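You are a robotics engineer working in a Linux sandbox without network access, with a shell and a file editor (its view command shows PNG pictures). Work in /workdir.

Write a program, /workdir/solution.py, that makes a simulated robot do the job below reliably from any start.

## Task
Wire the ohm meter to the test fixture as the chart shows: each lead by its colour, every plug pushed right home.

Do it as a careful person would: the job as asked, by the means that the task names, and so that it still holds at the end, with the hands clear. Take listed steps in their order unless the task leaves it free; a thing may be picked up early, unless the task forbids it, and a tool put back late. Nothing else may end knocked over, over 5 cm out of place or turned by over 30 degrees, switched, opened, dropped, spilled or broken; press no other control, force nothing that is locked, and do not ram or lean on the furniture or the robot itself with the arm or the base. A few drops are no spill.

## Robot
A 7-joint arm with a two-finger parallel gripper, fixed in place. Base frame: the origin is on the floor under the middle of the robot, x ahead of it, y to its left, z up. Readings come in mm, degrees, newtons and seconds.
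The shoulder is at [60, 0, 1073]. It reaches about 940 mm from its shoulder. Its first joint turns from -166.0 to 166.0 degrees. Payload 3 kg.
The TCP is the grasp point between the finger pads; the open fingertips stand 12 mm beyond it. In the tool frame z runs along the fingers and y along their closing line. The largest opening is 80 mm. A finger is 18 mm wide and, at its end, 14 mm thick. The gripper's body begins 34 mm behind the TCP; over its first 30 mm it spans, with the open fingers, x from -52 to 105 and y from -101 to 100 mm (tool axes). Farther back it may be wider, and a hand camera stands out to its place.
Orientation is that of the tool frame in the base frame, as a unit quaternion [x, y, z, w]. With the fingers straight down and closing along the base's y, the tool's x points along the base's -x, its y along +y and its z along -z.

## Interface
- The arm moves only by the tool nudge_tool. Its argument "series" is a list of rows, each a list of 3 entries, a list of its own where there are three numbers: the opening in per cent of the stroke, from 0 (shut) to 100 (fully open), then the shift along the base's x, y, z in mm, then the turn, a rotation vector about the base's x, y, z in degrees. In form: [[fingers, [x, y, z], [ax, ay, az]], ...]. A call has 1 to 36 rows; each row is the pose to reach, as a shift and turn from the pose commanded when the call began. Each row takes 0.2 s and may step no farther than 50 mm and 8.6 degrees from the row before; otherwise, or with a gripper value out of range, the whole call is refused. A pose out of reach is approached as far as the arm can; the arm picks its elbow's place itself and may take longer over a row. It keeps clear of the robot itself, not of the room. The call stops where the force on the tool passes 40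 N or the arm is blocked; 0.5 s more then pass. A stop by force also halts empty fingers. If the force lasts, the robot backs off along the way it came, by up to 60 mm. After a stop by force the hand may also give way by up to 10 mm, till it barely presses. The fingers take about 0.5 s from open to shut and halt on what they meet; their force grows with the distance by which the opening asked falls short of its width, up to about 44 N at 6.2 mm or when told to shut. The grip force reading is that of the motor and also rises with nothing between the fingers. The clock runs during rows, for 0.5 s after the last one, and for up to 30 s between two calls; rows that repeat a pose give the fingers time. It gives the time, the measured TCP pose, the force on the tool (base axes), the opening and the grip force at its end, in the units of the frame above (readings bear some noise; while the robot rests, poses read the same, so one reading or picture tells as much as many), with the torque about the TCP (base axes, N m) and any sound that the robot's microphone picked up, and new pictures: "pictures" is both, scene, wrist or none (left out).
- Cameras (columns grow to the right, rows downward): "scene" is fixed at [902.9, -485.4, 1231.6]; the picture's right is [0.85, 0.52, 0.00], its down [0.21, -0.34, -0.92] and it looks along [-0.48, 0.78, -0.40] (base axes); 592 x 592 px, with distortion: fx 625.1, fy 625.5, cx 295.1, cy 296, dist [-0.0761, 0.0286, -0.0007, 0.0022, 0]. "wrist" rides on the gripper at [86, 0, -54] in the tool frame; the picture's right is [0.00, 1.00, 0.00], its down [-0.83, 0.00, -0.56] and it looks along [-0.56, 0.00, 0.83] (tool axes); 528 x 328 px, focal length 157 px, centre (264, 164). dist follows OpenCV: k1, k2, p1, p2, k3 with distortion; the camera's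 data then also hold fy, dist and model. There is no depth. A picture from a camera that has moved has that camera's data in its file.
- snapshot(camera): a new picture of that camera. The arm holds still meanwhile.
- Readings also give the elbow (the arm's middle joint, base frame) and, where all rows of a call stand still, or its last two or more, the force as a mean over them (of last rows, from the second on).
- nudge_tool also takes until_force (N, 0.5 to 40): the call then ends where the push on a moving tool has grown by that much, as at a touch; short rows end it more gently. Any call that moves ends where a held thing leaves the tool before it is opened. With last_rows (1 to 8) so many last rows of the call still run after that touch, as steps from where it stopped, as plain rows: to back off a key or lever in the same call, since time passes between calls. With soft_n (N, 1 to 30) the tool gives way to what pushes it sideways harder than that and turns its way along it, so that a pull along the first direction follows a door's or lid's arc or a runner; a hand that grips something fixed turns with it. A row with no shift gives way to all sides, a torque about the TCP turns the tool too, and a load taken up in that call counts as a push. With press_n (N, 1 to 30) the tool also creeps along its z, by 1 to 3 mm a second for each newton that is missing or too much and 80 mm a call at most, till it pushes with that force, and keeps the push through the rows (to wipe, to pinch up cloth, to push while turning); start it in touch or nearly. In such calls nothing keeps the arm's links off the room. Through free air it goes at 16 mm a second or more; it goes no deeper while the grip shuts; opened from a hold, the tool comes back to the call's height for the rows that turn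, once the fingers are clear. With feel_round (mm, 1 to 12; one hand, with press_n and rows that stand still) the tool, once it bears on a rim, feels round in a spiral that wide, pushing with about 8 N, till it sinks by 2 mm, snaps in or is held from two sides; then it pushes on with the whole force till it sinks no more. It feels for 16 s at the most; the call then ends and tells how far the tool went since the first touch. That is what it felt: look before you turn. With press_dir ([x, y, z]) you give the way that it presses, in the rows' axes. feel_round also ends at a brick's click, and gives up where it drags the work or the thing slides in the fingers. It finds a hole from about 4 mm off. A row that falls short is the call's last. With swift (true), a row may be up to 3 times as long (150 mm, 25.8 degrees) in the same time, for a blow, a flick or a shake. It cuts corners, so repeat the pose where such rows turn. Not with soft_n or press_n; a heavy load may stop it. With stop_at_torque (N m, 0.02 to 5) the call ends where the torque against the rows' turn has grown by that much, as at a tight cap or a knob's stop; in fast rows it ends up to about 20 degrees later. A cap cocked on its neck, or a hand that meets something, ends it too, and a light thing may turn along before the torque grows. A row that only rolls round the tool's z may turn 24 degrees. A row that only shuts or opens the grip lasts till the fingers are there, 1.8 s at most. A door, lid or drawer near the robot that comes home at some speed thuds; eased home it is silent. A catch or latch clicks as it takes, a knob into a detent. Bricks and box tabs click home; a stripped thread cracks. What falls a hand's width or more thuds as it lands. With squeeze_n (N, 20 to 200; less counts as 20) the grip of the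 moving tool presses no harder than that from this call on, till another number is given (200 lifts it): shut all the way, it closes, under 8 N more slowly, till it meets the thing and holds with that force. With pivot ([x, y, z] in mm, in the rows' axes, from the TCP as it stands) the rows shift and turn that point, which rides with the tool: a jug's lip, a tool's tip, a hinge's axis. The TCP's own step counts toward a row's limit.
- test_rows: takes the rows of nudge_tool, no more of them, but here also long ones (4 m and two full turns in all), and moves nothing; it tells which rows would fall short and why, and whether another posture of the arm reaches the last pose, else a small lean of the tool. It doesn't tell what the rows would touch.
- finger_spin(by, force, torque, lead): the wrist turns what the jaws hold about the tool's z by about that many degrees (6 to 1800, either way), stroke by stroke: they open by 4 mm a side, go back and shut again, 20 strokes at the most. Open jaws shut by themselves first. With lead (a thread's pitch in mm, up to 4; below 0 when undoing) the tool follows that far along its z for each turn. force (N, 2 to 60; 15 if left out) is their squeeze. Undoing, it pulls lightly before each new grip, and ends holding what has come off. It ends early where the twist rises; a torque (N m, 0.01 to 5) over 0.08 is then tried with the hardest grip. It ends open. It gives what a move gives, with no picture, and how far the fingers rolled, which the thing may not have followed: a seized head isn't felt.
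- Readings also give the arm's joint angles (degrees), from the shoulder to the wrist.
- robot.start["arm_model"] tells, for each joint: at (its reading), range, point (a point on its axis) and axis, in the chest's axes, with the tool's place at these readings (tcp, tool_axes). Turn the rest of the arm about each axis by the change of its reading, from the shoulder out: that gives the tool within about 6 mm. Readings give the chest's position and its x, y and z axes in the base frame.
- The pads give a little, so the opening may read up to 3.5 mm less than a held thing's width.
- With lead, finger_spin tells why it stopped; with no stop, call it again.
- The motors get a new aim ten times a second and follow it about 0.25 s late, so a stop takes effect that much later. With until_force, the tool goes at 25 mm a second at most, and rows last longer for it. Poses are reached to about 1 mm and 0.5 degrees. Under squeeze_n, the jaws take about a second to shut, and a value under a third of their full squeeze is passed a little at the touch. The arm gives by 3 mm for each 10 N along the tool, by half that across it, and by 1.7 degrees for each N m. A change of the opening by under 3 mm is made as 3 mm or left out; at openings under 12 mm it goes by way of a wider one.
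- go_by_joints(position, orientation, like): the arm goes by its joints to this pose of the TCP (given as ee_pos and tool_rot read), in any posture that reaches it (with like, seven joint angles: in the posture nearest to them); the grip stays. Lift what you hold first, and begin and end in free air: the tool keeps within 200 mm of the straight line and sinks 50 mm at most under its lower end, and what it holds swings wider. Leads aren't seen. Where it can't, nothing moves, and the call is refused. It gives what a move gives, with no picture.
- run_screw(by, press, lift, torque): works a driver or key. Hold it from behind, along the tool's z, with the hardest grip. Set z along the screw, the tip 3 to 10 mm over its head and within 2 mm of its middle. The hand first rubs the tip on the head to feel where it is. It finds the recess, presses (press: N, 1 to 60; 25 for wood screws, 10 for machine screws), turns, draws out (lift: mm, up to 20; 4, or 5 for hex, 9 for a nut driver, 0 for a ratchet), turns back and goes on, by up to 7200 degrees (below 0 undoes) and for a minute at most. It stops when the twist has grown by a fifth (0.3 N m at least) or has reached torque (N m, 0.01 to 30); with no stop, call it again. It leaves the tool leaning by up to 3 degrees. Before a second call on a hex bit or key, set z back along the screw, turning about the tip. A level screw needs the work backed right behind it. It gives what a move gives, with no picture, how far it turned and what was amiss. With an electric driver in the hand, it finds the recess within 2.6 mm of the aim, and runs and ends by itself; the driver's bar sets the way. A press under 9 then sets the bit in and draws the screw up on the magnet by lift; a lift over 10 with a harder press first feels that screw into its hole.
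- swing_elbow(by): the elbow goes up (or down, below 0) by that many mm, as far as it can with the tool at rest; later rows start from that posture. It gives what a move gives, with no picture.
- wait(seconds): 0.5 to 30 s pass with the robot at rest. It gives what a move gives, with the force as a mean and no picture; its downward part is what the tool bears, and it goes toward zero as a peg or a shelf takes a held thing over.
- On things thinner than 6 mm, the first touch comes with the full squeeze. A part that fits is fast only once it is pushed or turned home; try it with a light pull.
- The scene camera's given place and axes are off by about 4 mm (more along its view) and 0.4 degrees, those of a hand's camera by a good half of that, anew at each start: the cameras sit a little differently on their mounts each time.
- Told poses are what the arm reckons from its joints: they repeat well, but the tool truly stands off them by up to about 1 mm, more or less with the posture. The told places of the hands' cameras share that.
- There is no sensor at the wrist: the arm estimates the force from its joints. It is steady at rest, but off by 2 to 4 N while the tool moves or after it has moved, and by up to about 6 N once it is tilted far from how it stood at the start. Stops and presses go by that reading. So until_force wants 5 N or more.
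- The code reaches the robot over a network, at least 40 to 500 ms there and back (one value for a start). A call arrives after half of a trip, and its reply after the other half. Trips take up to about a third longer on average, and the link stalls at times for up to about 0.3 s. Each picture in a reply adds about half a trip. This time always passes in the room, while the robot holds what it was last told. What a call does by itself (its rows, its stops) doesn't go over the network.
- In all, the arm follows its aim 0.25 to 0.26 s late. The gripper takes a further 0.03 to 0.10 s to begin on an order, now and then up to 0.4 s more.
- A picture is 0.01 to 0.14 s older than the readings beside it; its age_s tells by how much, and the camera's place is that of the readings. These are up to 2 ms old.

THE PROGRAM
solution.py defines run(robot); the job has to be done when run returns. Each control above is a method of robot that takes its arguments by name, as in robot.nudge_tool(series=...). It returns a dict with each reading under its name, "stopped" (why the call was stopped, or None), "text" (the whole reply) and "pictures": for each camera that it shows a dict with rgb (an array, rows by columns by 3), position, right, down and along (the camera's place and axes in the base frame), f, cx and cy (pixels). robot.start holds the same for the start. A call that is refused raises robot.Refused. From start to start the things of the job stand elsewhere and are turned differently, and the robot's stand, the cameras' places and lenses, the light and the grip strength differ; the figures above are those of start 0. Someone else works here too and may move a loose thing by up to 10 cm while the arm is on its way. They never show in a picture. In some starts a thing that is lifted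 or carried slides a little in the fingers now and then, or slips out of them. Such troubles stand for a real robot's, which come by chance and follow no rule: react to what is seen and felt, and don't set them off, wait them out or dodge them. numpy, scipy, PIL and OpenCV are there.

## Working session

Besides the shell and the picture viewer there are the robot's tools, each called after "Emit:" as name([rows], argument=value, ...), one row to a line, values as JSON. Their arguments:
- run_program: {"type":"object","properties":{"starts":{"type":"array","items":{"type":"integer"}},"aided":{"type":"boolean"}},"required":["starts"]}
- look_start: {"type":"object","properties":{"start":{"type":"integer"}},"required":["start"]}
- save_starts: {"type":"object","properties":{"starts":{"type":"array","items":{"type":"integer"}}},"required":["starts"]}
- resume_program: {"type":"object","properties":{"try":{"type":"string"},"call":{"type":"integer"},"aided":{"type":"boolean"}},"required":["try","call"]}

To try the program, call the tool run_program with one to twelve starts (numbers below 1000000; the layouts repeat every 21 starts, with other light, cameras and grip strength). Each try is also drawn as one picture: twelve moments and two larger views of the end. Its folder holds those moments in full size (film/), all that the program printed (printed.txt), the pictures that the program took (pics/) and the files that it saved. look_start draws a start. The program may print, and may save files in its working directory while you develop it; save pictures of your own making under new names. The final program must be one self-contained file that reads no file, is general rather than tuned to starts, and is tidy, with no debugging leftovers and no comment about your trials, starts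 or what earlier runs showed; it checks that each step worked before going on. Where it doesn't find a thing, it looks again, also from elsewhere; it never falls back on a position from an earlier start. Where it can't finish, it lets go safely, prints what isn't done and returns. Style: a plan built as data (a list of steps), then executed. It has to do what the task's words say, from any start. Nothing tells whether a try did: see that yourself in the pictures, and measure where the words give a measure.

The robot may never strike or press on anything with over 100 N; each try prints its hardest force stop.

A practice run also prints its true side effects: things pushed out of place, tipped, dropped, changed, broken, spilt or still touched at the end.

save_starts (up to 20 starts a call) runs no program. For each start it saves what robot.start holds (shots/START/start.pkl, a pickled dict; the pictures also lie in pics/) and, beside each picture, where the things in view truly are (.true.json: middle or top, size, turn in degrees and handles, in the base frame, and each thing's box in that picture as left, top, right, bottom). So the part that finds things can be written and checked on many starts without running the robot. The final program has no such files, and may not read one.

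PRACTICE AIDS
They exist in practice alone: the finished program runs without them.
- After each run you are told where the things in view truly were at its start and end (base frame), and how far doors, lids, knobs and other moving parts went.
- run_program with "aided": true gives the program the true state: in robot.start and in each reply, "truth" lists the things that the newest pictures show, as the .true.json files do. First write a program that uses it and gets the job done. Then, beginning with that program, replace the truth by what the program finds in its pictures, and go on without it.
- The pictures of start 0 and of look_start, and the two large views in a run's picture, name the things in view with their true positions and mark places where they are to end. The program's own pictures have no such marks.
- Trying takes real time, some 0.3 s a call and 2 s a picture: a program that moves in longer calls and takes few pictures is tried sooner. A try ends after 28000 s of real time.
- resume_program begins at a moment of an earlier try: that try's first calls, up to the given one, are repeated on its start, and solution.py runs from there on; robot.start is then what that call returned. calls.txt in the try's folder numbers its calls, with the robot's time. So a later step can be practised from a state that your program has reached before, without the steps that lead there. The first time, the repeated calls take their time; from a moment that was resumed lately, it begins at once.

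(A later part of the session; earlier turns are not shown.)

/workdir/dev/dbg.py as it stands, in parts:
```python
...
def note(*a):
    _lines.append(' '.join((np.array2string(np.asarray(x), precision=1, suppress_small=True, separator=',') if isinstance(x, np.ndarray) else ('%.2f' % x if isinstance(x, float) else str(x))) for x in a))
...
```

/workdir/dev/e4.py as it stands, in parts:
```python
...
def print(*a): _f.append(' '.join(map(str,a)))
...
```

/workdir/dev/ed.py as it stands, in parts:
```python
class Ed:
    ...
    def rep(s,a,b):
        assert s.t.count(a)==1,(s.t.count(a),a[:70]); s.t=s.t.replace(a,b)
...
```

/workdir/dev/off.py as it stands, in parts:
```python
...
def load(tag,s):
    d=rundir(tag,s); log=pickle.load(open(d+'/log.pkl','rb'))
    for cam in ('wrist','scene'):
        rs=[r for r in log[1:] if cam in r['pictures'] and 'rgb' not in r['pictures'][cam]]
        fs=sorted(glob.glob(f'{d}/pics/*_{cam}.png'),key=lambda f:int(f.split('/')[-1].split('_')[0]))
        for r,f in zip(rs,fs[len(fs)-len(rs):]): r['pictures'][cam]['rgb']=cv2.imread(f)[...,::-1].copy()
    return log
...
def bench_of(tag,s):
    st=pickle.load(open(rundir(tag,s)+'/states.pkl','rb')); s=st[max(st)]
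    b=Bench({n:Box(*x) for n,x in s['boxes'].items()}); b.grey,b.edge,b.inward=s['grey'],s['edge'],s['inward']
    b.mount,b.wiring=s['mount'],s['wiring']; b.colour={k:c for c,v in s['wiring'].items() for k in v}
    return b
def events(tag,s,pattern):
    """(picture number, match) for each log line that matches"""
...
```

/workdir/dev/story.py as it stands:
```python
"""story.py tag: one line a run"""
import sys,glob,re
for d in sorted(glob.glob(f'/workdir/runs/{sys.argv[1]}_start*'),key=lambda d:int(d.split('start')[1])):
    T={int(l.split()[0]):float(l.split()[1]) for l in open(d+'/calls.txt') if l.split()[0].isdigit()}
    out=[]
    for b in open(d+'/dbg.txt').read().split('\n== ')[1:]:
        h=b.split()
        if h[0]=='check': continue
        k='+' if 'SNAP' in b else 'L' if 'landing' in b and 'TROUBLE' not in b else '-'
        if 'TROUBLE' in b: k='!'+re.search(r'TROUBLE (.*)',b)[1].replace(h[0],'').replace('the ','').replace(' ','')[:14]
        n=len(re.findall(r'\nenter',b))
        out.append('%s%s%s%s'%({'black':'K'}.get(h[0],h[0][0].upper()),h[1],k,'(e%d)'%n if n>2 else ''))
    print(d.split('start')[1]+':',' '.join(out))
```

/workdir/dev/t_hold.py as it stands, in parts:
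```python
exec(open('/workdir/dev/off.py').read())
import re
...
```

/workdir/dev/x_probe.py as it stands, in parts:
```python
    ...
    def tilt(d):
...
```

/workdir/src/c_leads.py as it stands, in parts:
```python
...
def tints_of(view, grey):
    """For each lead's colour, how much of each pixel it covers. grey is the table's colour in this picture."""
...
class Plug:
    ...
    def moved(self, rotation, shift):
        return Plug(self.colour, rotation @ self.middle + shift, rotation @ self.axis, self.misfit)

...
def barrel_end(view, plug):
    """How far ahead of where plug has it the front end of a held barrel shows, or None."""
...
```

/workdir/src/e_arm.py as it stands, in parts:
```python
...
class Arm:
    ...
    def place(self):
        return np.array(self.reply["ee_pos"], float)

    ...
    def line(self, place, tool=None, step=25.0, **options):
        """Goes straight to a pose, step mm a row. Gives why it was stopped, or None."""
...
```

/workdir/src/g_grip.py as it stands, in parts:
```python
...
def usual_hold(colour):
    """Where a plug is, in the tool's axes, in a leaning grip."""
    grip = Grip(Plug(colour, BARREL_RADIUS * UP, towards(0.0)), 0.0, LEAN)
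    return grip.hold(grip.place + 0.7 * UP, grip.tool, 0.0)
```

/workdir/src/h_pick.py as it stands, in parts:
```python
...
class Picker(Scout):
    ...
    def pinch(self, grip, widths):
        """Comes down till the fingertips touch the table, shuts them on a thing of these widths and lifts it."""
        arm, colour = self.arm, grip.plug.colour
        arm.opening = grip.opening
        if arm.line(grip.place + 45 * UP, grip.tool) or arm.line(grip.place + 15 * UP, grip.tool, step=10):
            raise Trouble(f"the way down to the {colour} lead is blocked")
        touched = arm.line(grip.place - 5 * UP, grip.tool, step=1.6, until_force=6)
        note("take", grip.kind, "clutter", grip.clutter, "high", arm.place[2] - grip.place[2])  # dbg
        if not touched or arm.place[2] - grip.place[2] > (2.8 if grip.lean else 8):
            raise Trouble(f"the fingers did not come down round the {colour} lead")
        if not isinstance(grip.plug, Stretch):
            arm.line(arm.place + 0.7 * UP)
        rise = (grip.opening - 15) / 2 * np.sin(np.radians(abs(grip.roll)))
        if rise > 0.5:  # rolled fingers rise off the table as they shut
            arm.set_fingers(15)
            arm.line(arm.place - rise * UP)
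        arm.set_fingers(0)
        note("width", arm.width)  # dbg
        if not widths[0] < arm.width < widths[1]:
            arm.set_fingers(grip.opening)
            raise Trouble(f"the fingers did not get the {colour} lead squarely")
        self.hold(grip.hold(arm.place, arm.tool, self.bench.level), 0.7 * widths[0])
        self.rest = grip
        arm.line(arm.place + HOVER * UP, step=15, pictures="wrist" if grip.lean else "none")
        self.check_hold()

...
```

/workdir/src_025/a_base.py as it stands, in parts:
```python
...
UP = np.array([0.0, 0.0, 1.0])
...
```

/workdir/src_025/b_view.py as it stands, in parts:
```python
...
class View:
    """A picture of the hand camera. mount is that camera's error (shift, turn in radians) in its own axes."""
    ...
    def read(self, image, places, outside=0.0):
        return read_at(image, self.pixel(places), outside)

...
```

```bash
cd /workdir && python3 - <<'E'
import sys; sys.path.insert(0,'/workdir/dev')
from ed import Ed
with Ed('h_pick.py') as e:
    e.rep("""        touched = arm.line(grip.place - 5 * UP, grip.tool, step=1.6, until_force=6)
""","""        touched = arm.line(grip.place - 5 * UP, grip.tool, step=1.6, until_force=6)
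        if arm.place[2] - grip.place[2] > 8:  # brushed by a cord, or the force reading jumped
            note("take again", arm.place[2] - grip.place[2], arm.force)  # dbg
            touched = arm.line(grip.place - 5 * UP, grip.tool, step=1.6, until_force=6)
""")
E
grep -n "def barrel_end" -A32 src/c_leads.py
```

```text
103:def barrel_end(view, plug):
104-    """How far ahead of where plug has it the front end of a held barrel shows, or None."""
105-    along = np.arange(-12, 17, 0.2)
106-    beside_pin = np.outer([-4.0, -3.2, 3.2, 4.0], np.cross(unit(plug.middle - view.place), plug.axis))
107-    places = plug.middle + (BARREL_HALF + along)[:, None, None] * plug.axis + beside_pin
108-    profile = ndimage.gaussian_filter1d(view.read(np.log(view.rgb + 0.1), places), 3.5, axis=0, order=1)
109-    slope = np.linalg.norm(profile, axis=-1).mean(1) / 0.2 * (along > -7.5)
110-    edges = along[(slope == ndimage.maximum_filter1d(slope, 15)) & (slope > max(0.15, 0.45 * slope.max()))]
111-    if len(edges) == 0:
112-        return None
113-    behind = (along > edges[0] - 4.5) & (along < edges[0] - 1.5)
114-    return float(edges[0]) if view.read(view.tints[plug.colour], places[behind]).mean() > 0.5 else None
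115-
116-
117-def standing_height(view, socket, colour):
118-    """How far a plug stands over its socket, seen from the side. None where no such plug shows.
119-
120-    The barrel's foot tells unless a cord lies there, else its shoulder; with both hidden the answer is 0.
121-    """
122-    side, levels, own = unit(np.cross(socket - view.place, UP)), np.arange(-6, 53, 0.2), view.tints[colour]
123-    middle = (levels > 8) & (levels < 27)
124-
125-    def face(*across):
126-        bulge = np.sqrt(np.clip(BARREL_RADIUS ** 2 - np.square(across), 0, None))
127-        return socket + levels[:, None, None] * UP + np.outer(across, side) + np.outer(bulge, np.cross(side, UP))
128-
129-    shift = max(np.outer(np.arange(-3, 3.1, 0.25), side),
130-                key=lambda s: view.read(own, face(-4.8, 4.8, -7.2, 7.2)[middle] + s).mean(0) @ [1, 1, -1, -1])
131-    places = face(-4.8, 4.8, 0, -3, 3) + shift
132-    painted = view.read(own, places[middle]).mean(1) > 0.4
133-    if painted.mean() < 0.3:
134-        return None
135-    image = view.read(np.log(view.rgb + 0.1), places)
```

```bash
cd /workdir && python3 - <<'E'
import sys; sys.path.insert(0,'/workdir/dev')
from ed import Ed
with Ed('c_leads.py') as e:
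    e.rep("""    slope = np.linalg.norm(profile, axis=-1).mean(1) / 0.2 * (along > -7.5)
    edges = along[(slope == ndimage.maximum_filter1d(slope, 15)) & (slope > max(0.15, 0.45 * slope.max()))]
""","""    slope = np.linalg.norm(profile, axis=-1).mean(1) / 0.2
    peaks = slope * (slope == ndimage.maximum_filter1d(slope, 15)) * (along > -7.5)
    edges = along[peaks > max(0.15, 0.45 * peaks.max())]
""")
E
python3 dev/build.py; head -30 dev/t_hold.py; timeout 500 python3 dev/t_hold.py 025 2>&1 | tail -8
```

```text
1862 lines
exec(open('/workdir/dev/off.py').read())
import re
R=[]
for tag in ('021','025'):
  for d in sorted(glob.glob(f'/workdir/runs/{tag}_start*')):
    s=d.split('start')[1]; log=load(tag,s); b=bench_of(tag,s)
    for n,m in events(tag,s,r'(== (\w+))|slide (\S+) T\(ax(\S+) tilt(\S+)\)'):
        if m[1]: colour=m[2]; continue
        if m[3]=='None' or colour=='check': continue
        v=View(log[n],b.mount); p=usual_hold(colour).moved(v.tool,v.tcp); sl=float(m[3])
        side=np.cross(unit(p.middle-v.place),p.axis)
        P=p.middle+(BARREL_HALF+sl+np.arange(-4.5,-1.4,0.5))[:,None,None]*p.axis+np.outer([-3,0,3],side)
        t=v.read(tints_of(v,b.grey)[colour],P).mean()
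        R.append((t,colour,tag,s,n,sl,m[4],m[5]))
R.sort()
for r in R[:22]: print('%.2f'%r[0],*r[1:])
print([('%.2f'%r[0],*r[1:]) for r in R if abs(int(r[7]))>20],len(R))
0.94 blue 021 15 25 1.1 0 11
0.95 blue 021 6 42 0.5 -1 4
0.95 yellow 021 3 58 -0.5 -0 6
0.95 blue 021 6 23 -0.9 -3 4
0.96 blue 025 23 15 1.1 1 7
0.96 blue 025 31 15 0.1 1 10
0.96 blue 021 3 15 -0.9 -1 7
[('0.00', 'yellow', '025', '32', 57, -0.5, '-11', '63'), ('0.98', 'blue', '021', '6', 25, -5.3, '-7', '74')] 513
```

```bash
cd /workdir && cat > dev/t_hold2.py <<'E'
exec(open('/workdir/dev/off.py').read())
import re
R=[]
for tag in ('021','025'):
  for d in sorted(glob.glob(f'/workdir/runs/{tag}_start*')):
    s=d.split('start')[1]; log=load(tag,s); b=bench_of(tag,s)
    for n,m in events(tag,s,r'(== (\w+))|slide (\S+) T\(ax(\S+) tilt(\S+)\)'):
        if m[1]: colour=m[2]; continue
        if m[3]=='None' or colour=='check': continue
        v=View(log[n],b.mount); p=usual_hold(colour).moved(v.tool,v.tcp); sl=float(m[3])
        v.tints=tints_of(v,b.grey)
        new=barrel_end(v,p)
        if new is None or abs(new-sl)>0.6: print(tag,s,n,colour,sl,new,m[4],m[5])
        R.append(1)
print(len(R))
E
timeout 550 python3 dev/t_hold2.py
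```

```text
021 14 59 red -6.7 None -8 1
021 3 43 blue -2.1 None -10 3
021 6 43 blue -5.5 None -11 4
021 6 51 blue -6.7 None -10 10
025 30 36 black -6.5 -7.400000000000016 -7 1
025 32 57 yellow -0.5 None -11 63
513
```

Emit:
run_program(starts=[43,44,46,47,49,51,53,55,56,57,59,60], aided=true)

```text
start 43: the program ran to its end; ended at 1546 s after 691 calls; force stops 1, the hardest at 40 N; side effects: none; picture: runs/028_start43/film.png
truly, at the start (base frame, mm): red lead middle [266.0, 556.0, 742.0]; red plug middle [380.0, 459.0, 746.0], turned -127.0 degrees; red plug middle [351.0, 432.0, 746.0], turned -133.0 degrees; yellow lead middle [516.0, 146.0, 744.0]; yellow plug middle [399.0, 243.0, 746.0], turned -118.0 degrees; yellow plug middle [428.0, 264.0, 746.0], turned -139.0 degrees; blue lead middle [755.0, 218.0, 742.0]; blue plug middle [682.0, 87.0, 746.0], turned 151.0 degrees; blue plug middle [650.0, 111.0, 746.0], turned 164.0 degrees; black lead middle [64.0, 527.0, 742.0]; black plug middle [199.0, 464.0, 746.0], turned 50.0 degrees; black plug middle [178.0, 430.0, 746.0], turned -8.0 degrees; green lead middle [462.0, 219.0, 743.0]; green plug middle [375.0, 345.0, 746.0], turned 26.0 degrees; green plug middle [416.0, 357.0, 746.0], turned 37.0 degrees; test fixture middle [555.0, 398.0, 777.0], turned -46.0 degrees
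truly, at the end (base frame, mm): red lead middle [399.0, 509.0, 831.0]; red plug middle [500.0, 400.0, 806.0], turned 42.0 degrees; red plug middle [320.0, 610.0, 806.0], turned -48.0 degrees; yellow lead middle [435.0, 503.0, 837.0]; yellow plug middle [348.0, 581.0, 806.0], turned -123.0 degrees; yellow plug middle [472.0, 428.0, 806.0], turned 41.0 degrees; blue lead middle [505.0, 480.0, 832.0]; blue plug middle [556.0, 343.0, 806.0], turned 80.0 degrees; blue plug middle [376.0, 553.0, 806.0], turned 42.0 degrees; black lead middle [491.0, 410.0, 821.0]; black plug middle [404.0, 525.0, 806.0], turned 171.0 degrees; black plug middle [584.0, 314.0, 806.0], turned 6.0 degrees; green lead middle [541.0, 480.0, 818.0]; green plug middle [433.0, 496.0, 806.0], turned 54.0 degrees; green plug middle [528.0, 371.0, 806.0], turned -128.0 degrees; test fixture middle [555.0, 398.0, 777.0], turned -46.0 degrees
All ten plugs are home.

start 44: the program ran to its end; ended at 1184 s after 529 calls; force stops 0; side effects: none; picture: runs/028_start44/film.png
truly, at the start (base frame, mm): red lead middle [208.0, 635.0, 742.0]; red plug middle [325.0, 542.0, 746.0], turned -125.0 degrees; red plug middle [296.0, 514.0, 746.0], turned -131.0 degrees; yellow lead middle [405.0, 281.0, 742.0]; yellow plug middle [288.0, 375.0, 746.0], turned -148.0 degrees; yellow plug middle [318.0, 403.0, 746.0], turned -145.0 degrees; blue lead middle [701.0, 249.0, 742.0]; blue plug middle [602.0, 136.0, 746.0], turned 139.0 degrees; blue plug middle [576.0, 167.0, 746.0], turned 152.0 degrees; black lead middle [110.0, 537.0, 741.0]; black plug middle [251.0, 488.0, 746.0], turned 63.0 degrees; black plug middle [234.0, 453.0, 746.0], turned 63.0 degrees; green lead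 middle [535.0, 387.0, 742.0]; green plug middle [392.0, 432.0, 746.0], turned -139.0 degrees; green plug middle [409.0, 468.0, 746.0], turned 77.0 degrees; test fixture middle [556.0, 524.0, 777.0], turned -36.0 degrees
truly, at the end (base frame, mm): red lead middle [428.0, 616.0, 844.0]; red plug middle [284.0, 716.0, 806.0], turned 180.0 degrees; red plug middle [501.0, 517.0, 806.0], turned 51.0 degrees; yellow lead middle [424.0, 613.0, 830.0]; yellow plug middle [312.0, 687.0, 806.0], turned -180.0 degrees; yellow plug middle [469.0, 541.0, 806.0], turned 63.0 degrees; blue lead middle [482.0, 557.0, 825.0]; blue plug middle [341.0, 659.0, 806.0], turned -144.0 degrees; blue plug middle [565.0, 470.0, 806.0], turned 50.0 degrees; black lead middle [524.0, 593.0, 819.0]; black plug middle [369.0, 631.0, 806.0], turned 36.0 degrees; black plug middle [598.0, 446.0, 806.0], turned -146.0 degrees; green lead middle [514.0, 618.0, 832.0]; green plug middle [398.0, 603.0, 806.0], turned 148.0 degrees; green plug middle [533.0, 493.0, 806.0], turned -121.0 degrees; ohm meter middle [368.0, 686.0, 767.0], turned -45.0 degrees
All ten plugs are home.

start 46: the program ran to its end; ended at 1147 s after 531 calls; force stops 0; side effects: none; picture: runs/028_start46/film.png
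truly, at the start (base frame, mm): red lead middle [142.0, 564.0, 742.0]; red plug middle [287.0, 533.0, 746.0], turned -74.0 degrees; red plug middle [276.0, 495.0, 746.0], turned -113.0 degrees; yellow lead middle [465.0, 176.0, 742.0]; yellow plug middle [347.0, 268.0, 746.0], turned -147.0 degrees; yellow plug middle [376.0, 296.0, 746.0], turned -144.0 degrees; blue lead middle [713.0, 244.0, 742.0]; blue plug middle [715.0, 94.0, 746.0], turned -171.0 degrees; blue plug middle [675.0, 99.0, 746.0], turned -169.0 degrees; black lead middle [106.0, 524.0, 744.0]; black plug middle [236.0, 454.0, 746.0], turned 60.0 degrees; black plug middle [217.0, 420.0, 746.0], turned 51.0 degrees; green lead middle [605.0, 238.0, 742.0]; green plug middle [492.0, 315.0, 746.0], turned -124.0 degrees; green plug middle [507.0, 352.0, 746.0], turned 76.0 degrees; test fixture middle [595.0, 419.0, 777.0], turned -42.0 degrees
truly, at the end (base frame, mm): red lead middle [472.0, 554.0, 845.0]; red plug middle [540.0, 418.0, 806.0], turned -141.0 degrees; red plug middle [320.0, 610.0, 806.0], turned 54.0 degrees; yellow lead middle [464.0, 509.0, 837.0]; yellow plug middle [348.0, 581.0, 806.0], turned 179.0 degrees; yellow plug middle [510.0, 445.0, 806.0], turned 48.0 degrees; blue lead middle [522.0, 449.0, 829.0]; blue plug middle [376.0, 553.0, 806.0], turned -131.0 degrees; blue plug middle [599.0, 364.0, 806.0], turned 52.0 degrees; black lead middle [551.0, 461.0, 842.0]; black plug middle [405.0, 525.0, 806.0], turned 34.0 degrees; black plug middle [628.0, 337.0, 806.0], turned -126.0 degrees; green lead middle [554.0, 499.0, 824.0]; green plug middle [569.0, 391.0, 806.0], turned 169.0 degrees; green plug middle [433.0, 496.0, 806.0], turned -138.0 degrees; ohm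 meter middle [403.0, 580.0, 767.0], turned -45.0 degrees
All ten plugs are home.

start 47: the program ran to its end; ended at 1198 s after 519 calls; force stops 1, the hardest at 40 N; side effects: none; picture: runs/028_start47/film.png
truly, at the start (base frame, mm): red lead middle [104.0, 708.0, 742.0]; red plug middle [213.0, 605.0, 746.0], turned -130.0 degrees; red plug middle [182.0, 580.0, 746.0], turned -136.0 degrees; yellow lead middle [357.0, 221.0, 741.0]; yellow plug middle [285.0, 353.0, 746.0], turned 21.0 degrees; yellow plug middle [322.0, 367.0, 746.0], turned 21.0 degrees; blue lead middle [556.0, 285.0, 742.0]; blue plug middle [477.0, 158.0, 746.0], turned 160.0 degrees; blue plug middle [446.0, 183.0, 746.0], turned -161.0 degrees; black lead middle [138.0, 570.0, 742.0]; black plug middle [223.0, 444.0, 746.0], turned -3.0 degrees; black plug middle [184.0, 432.0, 746.0], turned -156.0 degrees; green lead middle [413.0, 327.0, 742.0]; green plug middle [340.0, 458.0, 746.0], turned 138.0 degrees; green plug middle [378.0, 472.0, 746.0], turned 55.0 degrees; ohm meter middle [297.0, 686.0, 767.0], turned -45.0 degrees
truly, at the end (base frame, mm): red lead middle [328.0, 641.0, 853.0]; red plug middle [214.0, 716.0, 806.0], turned -145.0 degrees; red plug middle [432.0, 535.0, 806.0], turned 149.0 degrees; yellow lead middle [377.0, 684.0, 822.0]; yellow plug middle [406.0, 566.0, 806.0], turned 54.0 degrees; yellow plug middle [242.0, 687.0, 806.0], turned -14.0 degrees; blue lead middle [409.0, 557.0, 830.0]; blue plug middle [270.0, 659.0, 806.0], turned -130.0 degrees; blue plug middle [483.0, 474.0, 806.0], turned 47.0 degrees; black lead middle [393.0, 553.0, 830.0]; black plug middle [298.0, 631.0, 806.0], turned 52.0 degrees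; black plug middle [509.0, 443.0, 806.0], turned -133.0 degrees; green lead middle [471.0, 581.0, 845.0]; green plug middle [327.0, 603.0, 807.0], turned 51.0 degrees; green plug middle [457.0, 504.0, 806.0], turned -28.0 degrees; ohm meter middle [297.0, 686.0, 767.0], turned -45.0 degrees
All ten plugs are home.

start 49: the program ran to its end; ended at 1075 s after 479 calls; force stops 0; side effects: none; picture: runs/028_start49/film.png
truly, at the start (base frame, mm): red lead middle [139.0, 624.0, 742.0]; red plug middle [255.0, 530.0, 746.0], turned -125.0 degrees; red plug middle [226.0, 502.0, 746.0], turned -132.0 degrees; yellow lead middle [471.0, 263.0, 743.0]; yellow plug middle [328.0, 311.0, 746.0], turned -138.0 degrees; yellow plug middle [345.0, 344.0, 746.0], turned 10.0 degrees; blue lead middle [742.0, 193.0, 742.0]; blue plug middle [607.0, 128.0, 746.0], turned 116.0 degrees; blue plug middle [595.0, 166.0, 746.0], turned 129.0 degrees; black lead middle [170.0, 515.0, 742.0]; black plug middle [284.0, 418.0, 746.0], turned -13.0 degrees; black plug middle [254.0, 391.0, 746.0], turned -110.0 degrees; green lead middle [417.0, 348.0, 743.0]; green plug middle [307.0, 450.0, 746.0], turned 40.0 degrees; green plug middle [339.0, 475.0, 746.0], turned 40.0 degrees
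truly, at the end (base frame, mm): red lead middle [391.0, 584.0, 850.0]; red plug middle [249.0, 680.0, 806.0], turned -169.0 degrees; red plug middle [454.0, 489.0, 806.0], turned 55.0 degrees; yellow lead middle [383.0, 588.0, 834.0]; yellow plug middle [277.0, 652.0, 806.0], turned -173.0 degrees; yellow plug middle [425.0, 516.0, 806.0], turned 51.0 degrees; blue lead middle [448.0, 521.0, 826.0]; blue plug middle [305.0, 624.0, 806.0], turned -127.0 degrees; blue plug middle [513.0, 435.0, 806.0], turned 42.0 degrees; black lead middle [466.0, 515.0, 829.0]; black plug middle [334.0, 595.0, 806.0], turned -124.0 degrees; black plug middle [543.0, 408.0, 806.0], turned 57.0 degrees; green lead middle [501.0, 537.0, 846.0]; green plug middle [362.0, 567.0, 806.0], turned 30.0 degrees; green plug middle [484.0, 462.0, 806.0], turned -29.0 degrees; ohm meter middle [332.0, 651.0, 767.0], turned -45.0 degrees
All ten plugs are home.

start 51: the program ran to its end; ended at 1039 s after 505 calls; force stops 1, the hardest at 40 N; side effects: none; picture: runs/028_start51/film.png
truly, at the start (base frame, mm): red lead middle [156.0, 529.0, 743.0]; red plug middle [306.0, 497.0, 746.0], turned -130.0 degrees; red plug middle [290.0, 476.0, 746.0], turned -110.0 degrees; yellow lead middle [425.0, 117.0, 724.0]; yellow plug middle [356.0, 246.0, 746.0], turned 15.0 degrees; yellow plug middle [395.0, 257.0, 746.0], turned 15.0 degrees; blue lead middle [773.0, 92.0, 742.0]; blue plug middle [630.0, 46.0, 746.0], turned 108.0 degrees; blue plug middle [623.0, 85.0, 746.0], turned 121.0 degrees; black lead middle [227.0, 491.0, 744.0]; black plug middle [304.0, 362.0, 746.0], turned -156.0 degrees; black plug middle [267.0, 346.0, 746.0], turned -154.0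 degrees; green lead middle [507.0, 211.0, 742.0]; green plug middle [407.0, 323.0, 746.0], turned -170.0 degrees; green plug middle [440.0, 345.0, 746.0], turned 47.0 degrees; test fixture middle [584.0, 399.0, 777.0], turned -60.0 degrees
truly, at the end (base frame, mm): red lead middle [462.0, 468.0, 857.0]; red plug middle [320.0, 609.0, 806.0], turned -168.0 degrees; red plug middle [531.0, 414.0, 806.0], turned 18.0 degrees; yellow lead middle [474.0, 569.0, 820.0]; yellow plug middle [511.0, 449.0, 806.0], turned 107.0 degrees; yellow plug middle [348.0, 581.0, 806.0], turned 12.0 degrees; blue lead middle [498.0, 446.0, 838.0]; blue plug middle [376.0, 553.0, 806.0], turned -141.0 degrees; blue plug middle [571.0, 345.0, 806.0], turned 33.0 degrees; black lead middle [499.0, 469.0, 849.0]; black plug middle [404.0, 525.0, 806.0], turned 48.0 degrees; black plug middle [591.0, 311.0, 806.0], turned -134.0 degrees; green lead middle [558.0, 488.0, 832.0]; green plug middle [551.0, 380.0, 806.0], turned 29.0 degrees; green plug middle [433.0, 496.0, 806.0], turned -25.0 degrees; ohm meter middle [403.0, 580.0, 767.0], turned -45.0 degrees
All ten plugs are home.

start 53: the program ran to its end; ended at 1387 s after 582 calls; force stops 0; side effects: none; picture: runs/028_start53/film.png
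truly, at the start (base frame, mm): red lead middle [270.0, 570.0, 742.0]; red plug middle [343.0, 439.0, 746.0], turned -147.0 degrees; red plug middle [306.0, 425.0, 746.0], turned -153.0 degrees; yellow lead middle [543.0, 183.0, 742.0]; yellow plug middle [401.0, 232.0, 746.0], turned -127.0 degrees; yellow plug middle [419.0, 268.0, 746.0], turned -126.0 degrees; blue lead middle [684.0, 163.0, 742.0]; blue plug middle [682.0, 13.0, 746.0], turned -157.0 degrees; blue plug middle [643.0, 18.0, 746.0], turned -94.0 degrees; black lead middle [230.0, 480.0, 742.0]; black plug middle [308.0, 352.0, 746.0], turned -31.0 degrees; black plug middle [272.0, 336.0, 746.0], turned -128.0 degrees; green lead middle [459.0, 239.0, 746.0]; green plug middle [370.0, 357.0, 746.0], turned 66.0 degrees; green plug middle [405.0, 377.0, 746.0], turned 33.0 degrees
truly, at the end (base frame, mm): red lead middle [454.0, 495.0, 839.0]; red plug middle [355.0, 574.0, 806.0], turned 37.0 degrees; red plug middle [581.0, 389.0, 807.0], turned -34.0 degrees; yellow lead middle [489.0, 465.0, 837.0]; yellow plug middle [383.0, 546.0, 806.0], turned -157.0 degrees; yellow plug middle [549.0, 413.0, 806.0], turned 55.0 degrees; blue lead middle [560.0, 416.0, 831.0]; blue plug middle [411.0, 518.0, 806.0], turned -144.0 degrees; blue plug middle [645.0, 341.0, 806.0], turned 55.0 degrees; black lead middle [593.0, 440.0, 833.0]; black plug middle [440.0, 489.0, 806.0], turned 39.0 degrees; black plug middle [677.0, 317.0, 806.0], turned -136.0 degrees; green lead middle [580.0, 462.0, 830.0]; green plug middle [468.0, 461.0, 806.0], turned 47.0 degrees; green plug middle [613.0, 365.0, 806.0], turned -102.0 degrees; ohm meter middle [438.0, 545.0, 767.0], turned -45.0 degrees
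All ten plugs are home.

start 55: the program ran to its end; ended at 1147 s after 559 calls; force stops 0; side effects: none; picture: runs/028_start55/film.png
truly, at the start (base frame, mm): red lead middle [176.0, 721.0, 742.0]; red plug middle [302.0, 639.0, 746.0], turned -119.0 degrees; red plug middle [276.0, 609.0, 746.0], turned -125.0 degrees; yellow lead middle [467.0, 407.0, 742.0]; yellow plug middle [321.0, 437.0, 746.0], turned -121.0 degrees; yellow plug middle [334.0, 475.0, 746.0], turned -118.0 degrees; blue lead middle [704.0, 347.0, 743.0]; blue plug middle [614.0, 223.0, 746.0], turned 138.0 degrees; blue plug middle [590.0, 254.0, 746.0], turned -42.0 degrees; black lead middle [97.0, 619.0, 740.0]; black plug middle [241.0, 582.0, 746.0], turned 69.0 degrees; black plug middle [227.0, 545.0, 746.0], turned 69.0 degrees; green lead middle [604.0, 426.0, 744.0]; green plug middle [467.0, 488.0, 746.0], turned -122.0 degrees; green plug middle [489.0, 521.0, 746.0], turned -123.0 degrees; test fixture middle [572.0, 599.0, 777.0], turned -48.0 degrees
truly, at the end (base frame, mm): red lead middle [444.0, 729.0, 839.0]; red plug middle [517.0, 603.0, 806.0], turned -163.0 degrees; red plug middle [284.0, 786.0, 806.0], turned 40.0 degrees; yellow lead middle [431.0, 694.0, 838.0]; yellow plug middle [312.0, 758.0, 806.0], turned -156.0 degrees; yellow plug middle [490.0, 633.0, 806.0], turned 45.0 degrees; blue lead middle [482.0, 634.0, 826.0]; blue plug middle [341.0, 730.0, 806.0], turned -139.0 degrees; blue plug middle [571.0, 544.0, 806.0], turned 48.0 degrees; black lead middle [462.0, 621.0, 822.0]; black plug middle [369.0, 701.0, 806.0], turned 13.0 degrees; black plug middle [597.0, 514.0, 806.0], turned 64.0 degrees; green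 lead middle [504.0, 687.0, 821.0]; green plug middle [544.0, 574.0, 806.0], turned 159.0 degrees; green plug middle [397.0, 673.0, 806.0], turned 15.0 degrees; ohm meter middle [368.0, 757.0, 767.0], turned -45.0 degrees
All ten plugs are home.

start 56: the program ran to its end; ended at 1308 s after 538 calls; force stops 0; side effects: none; picture: runs/028_start56/film.png
truly, at the start (base frame, mm): red lead middle [151.0, 739.0, 743.0]; red plug middle [243.0, 620.0, 746.0], turned -142.0 degrees; red plug middle [208.0, 600.0, 746.0], turned 25.0 degrees; yellow lead middle [467.0, 213.0, 742.0]; yellow plug middle [386.0, 339.0, 746.0], turned -166.0 degrees; yellow plug middle [422.0, 356.0, 746.0], turned -166.0 degrees; blue lead middle [744.0, 314.0, 742.0]; blue plug middle [697.0, 171.0, 746.0], turned 162.0 degrees; blue plug middle [661.0, 189.0, 746.0], turned 174.0 degrees; black lead middle [197.0, 600.0, 742.0]; black plug middle [281.0, 476.0, 746.0], turned -36.0 degrees; black plug middle [245.0, 458.0, 746.0], turned -121.0 degrees; green lead middle [540.0, 377.0, 742.0]; green plug middle [408.0, 439.0, 746.0], turned -138.0 degrees; green plug middle [424.0, 475.0, 746.0], turned 73.0 degrees
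truly, at the end (base frame, mm): red lead middle [430.0, 659.0, 847.0]; red plug middle [498.0, 523.0, 806.0], turned -134.0 degrees; red plug middle [284.0, 716.0, 806.0], turned 39.0 degrees; yellow lead middle [426.0, 615.0, 833.0]; yellow plug middle [312.0, 687.0, 806.0], turned -175.0 degrees; yellow plug middle [467.0, 549.0, 806.0], turned 55.0 degrees; blue lead middle [480.0, 554.0, 825.0]; blue plug middle [341.0, 659.0, 806.0], turned -126.0 degrees; blue plug middle [560.0, 472.0, 806.0], turned 44.0 degrees; black lead middle [489.0, 582.0, 823.0]; black plug middle [369.0, 631.0, 806.0], turned 53.0 degrees; black plug middle [591.0, 447.0, 806.0], turned -150.0 degrees; green lead middle [493.0, 627.0, 833.0]; green plug middle [397.0, 602.0, 806.0], turned 165.0 degrees; green plug middle [529.0, 498.0, 806.0], turned -114.0 degrees; ohm meter middle [368.0, 686.0, 767.0], turned -45.0 degrees
All ten plugs are home.

start 57: the program ran to its end; ended at 1305 s after 511 calls; force stops 2, the hardest at 40 N; side effects: none; picture: runs/028_start57/film.png
truly, at the start (base frame, mm): red lead middle [33.0, 706.0, 743.0]; red plug middle [155.0, 614.0, 746.0], turned 11.0 degrees; red plug middle [134.0, 604.0, 746.0], turned 117.0 degrees; yellow lead middle [391.0, 267.0, 742.0]; yellow plug middle [261.0, 341.0, 746.0], turned -139.0 degrees; yellow plug middle [285.0, 373.0, 746.0], turned -136.0 degrees; blue lead middle [661.0, 364.0, 742.0]; blue plug middle [594.0, 229.0, 746.0], turned 154.0 degrees; blue plug middle [561.0, 252.0, 746.0], turned 166.0 degrees; black lead middle [80.0, 597.0, 743.0]; black plug middle [194.0, 503.0, 746.0], turned 37.0 degrees; black plug middle [167.0, 473.0, 746.0], turned 43.0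 degrees; green lead middle [470.0, 362.0, 742.0]; green plug middle [350.0, 452.0, 746.0], turned -158.0 degrees; green plug middle [378.0, 480.0, 746.0], turned 58.0 degrees
truly, at the end (base frame, mm): red lead middle [362.0, 601.0, 856.0]; red plug middle [214.0, 716.0, 806.0], turned 148.0 degrees; red plug middle [450.0, 542.0, 806.0], turned -155.0 degrees; yellow lead middle [363.0, 639.0, 831.0]; yellow plug middle [242.0, 687.0, 806.0], turned -125.0 degrees; yellow plug middle [424.0, 572.0, 806.0], turned 32.0 degrees; blue lead middle [420.0, 568.0, 830.0]; blue plug middle [270.0, 659.0, 806.0], turned -133.0 degrees; blue plug middle [503.0, 482.0, 806.0], turned 40.0 degrees; black lead middle [408.0, 571.0, 828.0]; black plug middle [298.0, 631.0, 806.0], turned 39.0 degrees; black plug middle [529.0, 452.0, 806.0], turned -140.0 degrees; green lead middle [467.0, 613.0, 822.0]; green plug middle [327.0, 603.0, 806.0], turned 37.0 degrees; green plug middle [477.0, 512.0, 806.0], turned -73.0 degrees; ohm meter middle [297.0, 686.0, 767.0], turned -45.0 degrees
All ten plugs are home.

start 59: the program ran to its end; ended at 1251 s after 618 calls; force stops 0; side effects: none; picture: runs/028_start59/film.png
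truly, at the start (base frame, mm): red lead middle [270.0, 630.0, 742.0]; red plug middle [367.0, 513.0, 746.0], turned -147.0 degrees; red plug middle [330.0, 497.0, 746.0], turned -153.0 degrees; yellow lead middle [491.0, 249.0, 742.0]; yellow plug middle [361.0, 327.0, 746.0], turned -126.0 degrees; yellow plug middle [390.0, 357.0, 746.0], turned -137.0 degrees; blue lead middle [772.0, 341.0, 742.0]; blue plug middle [766.0, 191.0, 746.0], turned -168.0 degrees; blue plug middle [727.0, 198.0, 746.0], turned -130.0 degrees; black lead middle [154.0, 516.0, 742.0]; black plug middle [281.0, 435.0, 746.0], turned 26.0 degrees; black plug middle [255.0, 405.0, 746.0], turned -118.0 degrees; green lead middle [598.0, 265.0, 742.0]; green plug middle [475.0, 348.0, 746.0], turned -150.0 degrees; green plug middle [501.0, 381.0, 746.0], turned 76.0 degrees; test fixture middle [605.0, 440.0, 777.0], turned -43.0 degrees
truly, at the end (base frame, mm): red lead middle [488.0, 520.0, 836.0]; red plug middle [550.0, 440.0, 806.0], turned -119.0 degrees; red plug middle [355.0, 645.0, 806.0], turned -36.0 degrees; yellow lead middle [474.0, 542.0, 822.0]; yellow plug middle [521.0, 467.0, 806.0], turned -99.0 degrees; yellow plug middle [383.0, 617.0, 806.0], turned 42.0 degrees; blue lead middle [533.0, 514.0, 840.0]; blue plug middle [608.0, 385.0, 806.0], turned 38.0 degrees; blue plug middle [411.0, 588.0, 806.0], turned -146.0 degrees; black lead middle [526.0, 482.0, 827.0]; black plug middle [440.0, 560.0, 806.0], turned 36.0 degrees; black plug middle [638.0, 358.0, 806.0], turned -141.0 degrees; green lead middle [577.0, 447.0, 837.0]; green plug middle [579.0, 413.0, 806.0], turned -68.0 degrees; green plug middle [468.0, 532.0, 806.0], turned 47.0 degrees;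 test fixture middle [605.0, 440.0, 777.0], turned -43.0 degrees
All ten plugs are home.

start 60: the program ran to its end; ended at 1262 s after 542 calls; force stops 0; side effects: none; picture: runs/028_start60/film.png
truly, at the start (base frame, mm): red lead middle [172.0, 636.0, 742.0]; red plug middle [288.0, 541.0, 746.0], turned -125.0 degrees; red plug middle [259.0, 514.0, 746.0], turned -132.0 degrees; yellow lead middle [457.0, 267.0, 742.0]; yellow plug middle [314.0, 312.0, 746.0], turned -125.0 degrees; yellow plug middle [331.0, 348.0, 746.0], turned -122.0 degrees; blue lead middle [721.0, 275.0, 742.0]; blue plug middle [679.0, 131.0, 746.0], turned 164.0 degrees; blue plug middle [643.0, 147.0, 746.0], turned 177.0 degrees; black lead middle [150.0, 523.0, 742.0]; black plug middle [254.0, 415.0, 746.0], turned 13.0 degrees; black plug middle [222.0, 392.0, 746.0], turned -131.0 degrees; green lead middle [539.0, 303.0, 742.0]; green plug middle [398.0, 354.0, 746.0], turned -155.0 degrees; green plug middle [417.0, 390.0, 746.0], turned 81.0 degrees; test fixture middle [553.0, 452.0, 777.0], turned -43.0 degrees
truly, at the end (base frame, mm): red lead middle [435.0, 515.0, 858.0]; red plug middle [285.0, 645.0, 806.0], turned 180.0 degrees; red plug middle [498.0, 451.0, 806.0], turned 7.0 degrees; yellow lead middle [427.0, 545.0, 833.0]; yellow plug middle [312.0, 617.0, 806.0], turned -173.0 degrees; yellow plug middle [468.0, 479.0, 806.0], turned 43.0 degrees; blue lead middle [476.0, 491.0, 838.0]; blue plug middle [341.0, 588.0, 806.0], turned -127.0 degrees; blue plug middle [556.0, 397.0, 806.0], turned 49.0 degrees; black lead middle [515.0, 509.0, 846.0]; black plug middle [585.0, 369.0, 806.0], turned -138.0 degrees; black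 plug middle [369.0, 560.0, 806.0], turned 34.0 degrees; green lead middle [508.0, 546.0, 833.0]; green plug middle [397.0, 532.0, 806.0], turned 152.0 degrees; green plug middle [527.0, 424.0, 806.0], turned -117.0 degrees; ohm meter middle [368.0, 615.0, 767.0], turned -45.0 degrees
All ten plugs are home.
```

```bash
cd /workdir && rm -rf src_028 && cp -r src src_028 && python3 dev/story.py 028; grep -H "^   \[" runs/028_start*/dbg.txt | sed 's/runs.028_start//; s/.dbg.txt//' | cut -c1-220; grep -H "take again\|refused\|mend\|snag\|no route\|no lead" runs/028_start*/dbg.txt | sed 's/runs.028_start//; s/.dbg.txt//' | cut -c1-160
```

```text
43: B35+ B87+ K124!plug'spindidno(e26) K243+ K290+ Y323- G335+(e6) G392+ R426- Y438+ Y483+ R517- R529L R563+(e3) R632+
44: B34+ B78+ Y113+ Y158+(e9) K207+ K271+ R302+ R347+(e4) G385- G397- G407L G438+ G483+
46: B34+ B87+(e4) Y126+ Y170+ K204+ K255+ R287+ R337+ G368- G380- G390L G420+ G469+
47: B36+ B87+ Y120+ Y166+ K196+ K243+(e9) G293+ G341+ R372- R384- R394L R423+ R469+
49: B36+(e10) B102+ Y134+ Y181+ K214+ K264+ R299+ R346+ G381+ G431+
51: B35+ B84+ Y118+ Y167+ K204+ K252+ G284+ G331+ R364- R376- R386- R404+ R453+
53: B36+ B79+ Y112- K124+ K166+ G198+ G244+ R277- Y289+ Y334+(e9) R382- R394L R424+(e18) R524+
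55: B43+ B91+ Y123+ Y181+ K210+ K259+ R289+ R332+ G368- G380- G390!leadslippedinf G435- G447- G468+ G512+
56: B36+ B89+(e9) Y137+ Y186+ K218+ K269+ R304+ R350+ G384- G396- G406L G435+ G485+(e4)
57: Y36+ Y83+ B113+ B158+ K191+ K238+ R270- G282+ G341+ R372- R384- R403+ R463+
59: K34+ K80+ Y111+ Y157+ B189!thereisnowayto B204+(e4) B256+ R291- G303- R313- R323L R353+ R396- R400+ R439+ G472- G484L G514+(e4) G572+
60: B34+ B83+ Y114+ Y158+ K189+ K236+ G266- R278- G288- G298L G327+ G377+ R409- R421L R450+ R495+
43:   [303 t=656] nudge_tool stopped in row 12: the force on the tool passed its limit at 40 N (the readings are from after the stop); the   [2.3,1.6,2.6]
47:   [314 t=715] nudge_tool stopped in row 12: the force on the tool passed its limit at 40 N (the readings are from after the stop); the   [-0.8, 0.9,-1.5]
51:   [140 t=258] nudge_tool stopped in row 12: the force on the tool passed its limit at 40 N (the readings are from after the stop); the   [-0.9, 0.8, 0.4]
55:   [403 t=844] nudge_tool stopped in row 16: the held thing left the tool; the commanded pose is now the measured one thud [ 0.2, 0.4,-0.6]
57:   [219 t=558] nudge_tool  thud [ 0.5,-0.1,-0.8]
57:   [268 t=691] nudge_tool stopped in row 1: the force on the tool passed its limit at 40 N (the readings are from after the stop); the c  [ 0.5,-0.9,-0.8]
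57:   [393 t=1001] nudge_tool stopped in row 12: the force on the tool passed its limit at 40 N (the readings are from after the stop); the   [-0.2, 0.4,-0.3]
59:   [407 t=811] nudge_tool  pop [2.8,1.2,2.6] #60
43:refused [137., 36.,-70.,130., 81., 57., -0.] [148., 52.,-87.,137., 84., 59.,-24.]
43:refused [146., 35.,-82.,138., 74., 44.,-21.] [148., 63.,-93.,141., 86., 57.,-48.]
43:refused [-76., 23.,107.,135., -4., 58., 62.] [-16.,-17., 54.,139., -2., 55., 40.]
43:refused [-82., 18.,123.,138.,-33., 63., 64.] [ 12.,-15., 25.,143., -1., 52., 20.]
43:refused [-81., 26.,121.,141.,-34., 60., 46.] [ 35.,-17.,  0.,147., -0., 49.,  0.]
43:refused [-42., 12.,108.,134.,-48., 57.,-24.] [  6., -8., 58.,135.,-31., 52.,-17.]
43:refused [-44., 11.,111.,133.,-47., 61., -6.] [ 34., -9., 26.,138.,-15., 48., -8.]
43:refused [-49., 20.,112.,136.,-41., 57., 10.] [ 57.,-11.,  0.,142., -0., 43.,  0.]
46:refused [133., 56.,-86.,138., 65., 51.,-51.] [143., 63.,-92.,138., 84., 56.,-44.]
46:refused [142., 52.,-86.,136., 86., 57.,-24.] [141., 63.,-93.,140., 86., 58.,-50.]
46:refused [143., 53.,-84.,134., 59., 54.,-45.] [151., 62.,-91.,136., 83., 55.,-41.]
46:refused [132., 12.,-99.,132., 28., 43., 36.] [108.,-11.,-77.,134., 21., 43., 27.]
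46:refused [ 139.,   6.,-110., 132.,  40.,  50.,  14.] [ 83., -7.,-51.,136., 14., 42., 18.]
46:refused [ 143.,  12.,-112., 135.,  36.,  48.,   3.] [ 59., -8.,-25.,138.,  7., 42.,  9.]
47:refused [133., 42.,-83.,131., 52., 56.,-25.] [148., 62.,-90.,136., 80., 52.,-28.]
47:no lead along #35
47:refused [136., 39.,-60.,118., 70., 53., 19.] [150., 47.,-78.,127., 72., 50.,  0.]
47:refused [145., 35.,-71.,128., 62., 40.,  5.] [153., 55.,-86.,134., 71., 45.,-17.]
47:refused [143., 47.,-81.,134., 49., 48.,-23.] [153., 53.,-86.,133., 67., 43., -9.]
47:refused [142., 42.,-80.,134., 50., 42.,-28.] [150., 47.,-83.,132., 66., 39.,-20.]
49:refused [134., 56.,-86.,138., 64., 51.,-50.] [145., 63.,-92.,139., 84., 56.,-43.]
49:refused [140., 52.,-86.,136., 61., 57.,-44.] [151., 63.,-92.,137., 84., 56.,-44.]
51:refused [130., 56.,-84.,135., 62., 47.,-53.] [142., 62.,-92.,138., 84., 56.,-44.]
51:refused [145., 50.,-86.,137., 79., 54., -9.] [145., 63.,-93.,142., 81., 53.,-28.]
51:refused [ 130.,  14.,-104., 133.,  55.,  74.,  48.] [108., -9.,-81.,134., 42., 68., 36.]
51:refused [ 128.,   5.,-103., 133.,  52.,  77.,  28.] [ 85.,-11.,-53.,137., 28., 62., 24.]
51:refused [132., 54.,-85.,140., 62., 44.,-56.] [142., 63.,-93.,139., 85., 56.,-46.]
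53:refused [-71., 32.,110.,146.,  7., 41., 70.] [ -1.,-24., 54.,146.,  5., 44., 46.]
53:refused [-83., 20.,136.,144.,-38., 53., 77.] [ 22.,-18., 28.,147.,  2., 47., 23.]
53:refused [-79., 25.,130.,145.,-33., 54., 50.] [ 48.,-17.,  0.,147., -0., 49., -0.]
53:refused [142., 49.,-79.,138., 25., 38.,-40.] [145., 57.,-86.,135., 56., 48.,-44.]
53:refused [143., 38.,-82.,138., 36., 36.,-32.] [147., 63.,-92.,137., 85., 57.,-47.]
57:refused [130., 40.,-81.,129., 51., 54.,-24.] [145., 60.,-88.,134., 78., 50.,-28.]
57:refused [147., 46.,-81.,135., 50., 46.,-41.] [152., 57.,-88.,133., 79., 50.,-35.]
57:refused [143., 47.,-78.,136., 43., 37.,-30.] [151., 52.,-85.,133., 67., 42.,-10.]
59:no route
60:refused [137., 54.,-84.,137., 58., 51.,-49.] [147., 63.,-92.,138., 84., 56.,-42.]
60:refused [137., 56.,-86.,139., 64., 48.,-49.] [146., 62.,-91.,138., 83., 55.,-39.]
```

```bash
cd /workdir && cat dev/blk.py; python3 dev/blk.py 028 43 124,290 1800; python3 dev/blk.py 028 51 118 1200; python3 dev/blk.py 028 57 191,238,384 900; python3 dev/blk.py 028 55 390 900; python3 dev/blk.py 028 59 396,400 900
```

```text
"""blk.py tag start first_call[,first_call] [maxlen]: prints blocks"""
import sys,re,glob
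d=sorted(glob.glob(f'/workdir/runs/{sys.argv[1]}*_start{sys.argv[2]}'))[-1]
for b in open(d+'/dbg.txt').read().split('\n== ')[1:]:
    w=b.split()
    if sys.argv[3]=='all' or w[1] in sys.argv[3].split(','):
        b=re.sub(r'(\d\.\d)\d',r'\1',b); b=re.sub(r' +',' ',b).replace('\n',' | ').replace("'",'').replace(', ',',').replace('clutter','cl').replace('lay True | ','L').replace('it sank and','sank').replace('.0,',',').replace('the fingers did not','F!')
        print('==',b[:int(sys.argv[4]) if len(sys.argv)>4 else 700])
== black 124 #20 #21 #22 | found [(u-183 d157 e77 h-78,0.0),(u-174 d196 e38 h-77,0.1)] [((40,0,0),3),((40,0,0),3)] #23 | close u-183 d157 e77 h-78 0.0 moved 0.6 | take (40,0,0) cl 0.0 high 0.5 | width 10.6 #24 | slide -0.2 T(ax-1 tilt0) | landing u-340 d189 e82 h120 f174 (meter,3) 1.3 | carry (meter,3) -6 wound 0.0 #25 | slide -1.6 T(ax-2 tilt-0) | enter 0.0 0.0 0.4 [ 0.1,0.1,-0.4] | enter 2.2 0.0 0.7 [-0. ,2. ,-0.7] | enter -2.2 0.0 -0.8 [-0.1,-1.9,0.9] | enter 4.4 0.0 -1.0 [1. ,4.7,1.1] | enter -4.4 0.0 -0.7 [-1.2,-5. ,0.8] | enter 6.6 0.0 -1.0 [0.8,6.6,1.1] | enter -6.6 0.0 -0.8 [-0.7,-6.4,0.9] | enter 1.1 -1.7 -0.0 [1.7,1.2,0.1] | enter 1.1 1.7 -0.6 [-1.1,1. ,0.7] | enter 8.8 0.0 -1.0 [0.3,8.6,1.1] | enter -1.1 -1.7 -0.7 [ 1.6,-0.6,0.8] | enter -1.1 1.7 -0.7 [-1.8,-1.4,0.8] | enter -8.8 0.0 -0.9 [-0.5,-8.8,1. ] | enter 3.3 -1.7 -0.1 [1.3,3. ,0.2] | enter 3.3 1.7 -0.8 [-1.1,3.7,0.9] | enter 11.0 0.0 -0.8 [ 1.2,10.5,0.9] | enter -3.3 -1.7 -0.9 [ 0.7,-2.9,1. ] | enter -3.3 1.7 -0.7 [-1.4,-3.3,0.8] | enter 5.5 -1.7 -0.9 [1.9,5.2,1. ] | enter 5.5 1.7 -1.0 [-0.9,5.4,1.1] | enter -5.5 -1.7 -0.6 [ 0.7,-5.9,0.7] | enter -5.5 1.7 -0.9 [-2.,-5.,1.] | enter 7.7 -1.7 -0.7 [2.5,8. ,0.8] | enter 7.7 1.7 -0.9 [-0.9,7.6,1. ] | enter 0.0 -3.4 -0.8 [ 3.5,-0.6,0.9] |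 enter 0.0 3.4 -0.8 [-3.3,0.7,0.9] | TROUBLE the black plugs pin did not find the socket #26 | again meter 0.0 #27 | H m None/T? None/T? 0.0/T-0 None/T? None/T? #28 | again fixture 0.6 #29 | H f None/T? None/T? None/T? 0.8/T-0 None/T?
== black 290 #36 | found [(u-59 d148 e82 h51,0.1)] [((40,0,0),7)] #37 | close u-58 d147 e83 h50 0.1 moved 0.9 |  [303 t=656] nudge_tool stopped in row 12: the force on the tool passed its limit at 40 N (the readings are from after the stop); the [2.3,1.6,2.6] | take (40,0,0) cl 9.8 high 0.5 | width 10.9 #38 | slide -0.2 T(ax1 tilt0) | carry (meter,3) -6 wound 0.0 #39 | slide -0.0 T(ax0 tilt1) | enter 0.0 0.0 8.0 [ 0.1,0.1,-8. ] | push 0.2 1.9 SNAP
== yellow 118 #20 #21 #22 | found [(u84 d205 e33 h60,0.0),(u104 d166 e69 h60,0.0)] [((40,0,0),14),((40,0,0),15)] #23 | close u84 d205 e34 h60 0.0 moved 0.8 |  [140 t=258] nudge_tool stopped in row 12: the force on the tool passed its limit at 40 N (the readings are from after the stop); the [-0.9,0.8,0.4] | take (40,0,0) cl 0.0 high 0.6 | width 11.0 #24 | slide 0.8 T(ax2 tilt0) | landing u360 d148 e158 h-120 f110 (fixture,0) 3.6 | carry (fixture,0) -6 wound 0.0 #25 | slide 0.6 T(ax0 tilt1) | enter 0.0 0.0 5.9 [ 0.1,0.5,-5.9] |  in 12.2 | push -4.1 22.9 SNAP
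== black 191 #30 #31 #32 | found [(u-72 d131 e103 h-96,0.0),(u-70 d172 e63 h-91,0.0)] [((40,0,0),2),((40,0,0),2)] #33 | close u-73 d131 e104 h-97 0.0 moved 0.7 | take (40,0,0) cl 0.0 high 0.3 | width 11.0 #34 | slide -0.0 T(ax1 tilt0) | landing u180 d191 e82 h-120 f206 (meter,3) 2.1 |  [219 t=558] nudge_tool thud [ 0.5,-0.1,-0.8] | carry (meter,3) 0 wound 0.0 #35 | slide -0.4 T(ax-1 tilt1) | enter 0.0 0.0 1.1 [-0.1,0.2,-6.3] | push -0.5 -1.4 SNAP
== black 238 #36 | found [(u156 d214 e61 h-103,0.1)] [((40,0,0),2)] #37 | close u155 d214 e61 h-103 0.0 moved 0.3 | take (40,0,0) cl 0.0 high 0.7 | width 10.9 #38 | slide -0.4 T(ax-0 tilt0) | carry (fixture,4) 12 wound 0.0 | refused [147.,46.,-81.,135.,50.,46.,-41.] [152.,57.,-88.,133.,79.,50.,-35.] |  line [150.,42.,-83.,134.,66.,36.,-30.] #39 | slide -0.8 T(ax-1 tilt1) | enter 0.0 0.0 5.9 [-0.6,0.1,-5.9] |  in 12.2 | push -6.1 18.8 SNAP |  [268 t=691] nudge_tool stopped in row 1: the force on the tool passed its limit at 40 N (the readings are from after the stop); the c [ 0.5,-0.9,-0.8]
== red 384 | found [] [] #57 | cord u-33 d167 e68 h45 (0,180,0) |  [393 t=1001] nudge_tool stopped in row 12: the force on the tool passed its limit at 40 N (the readings are from after the stop); the [-0.2,0.4,-0.3] | take (0,180,0) cl 0.0 high 0.7 | width 2.9
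== green 390 | found [(u140 d22 e244 h60,0.0),(u133 d65 e201 h85,0.0)] [((0,180,16),16)] #59 | close u130 d66 e201 h86 0.0 moved 2.6 | take (0,180,16) cl 0.0 high 0.0 | width 10.4 | landing u120 d143 e124 h-100 f158 None 0.8 |  [403 t=844] nudge_tool stopped in row 16: the held thing left the tool; the commanded pose is now the measured one thud [ 0.2,0.4,-0.6] | TROUBLE the green lead slipped in the fingers #60 | again meter 0.6 #61 | H m -0.7/T-0 0.0/T-0 -1.4/T-0 -1.4/T-0 None/T? #62 | again fixture 0.6 #63 | H f -0.6/T-0 -0.4/T-0 None/T? -0.4/T-0 -0.4/T-0
== red 396 #59 | found [(u-423 d222 e121 h-173,0.0)] []
== red 400 |  [407 t=811] nudge_tool pop [2.8,1.2,2.6] #60 | slide 0.4 T(ax-0 tilt1) | landing u360 d191 e88 h-120 f174 (fixture,1) 11.8 | carry (fixture,1) 6 wound 0.0 #61 | slide 1.0 T(ax0 tilt7) | enter 0.0 0.0 1.1 [ 0.1,-0.4,-1.2] | enter 2.2 0.0 2.2 [-0.2,2.7,-5.6] |  in 10.5 | push -3.7 24.4 SNAP
```

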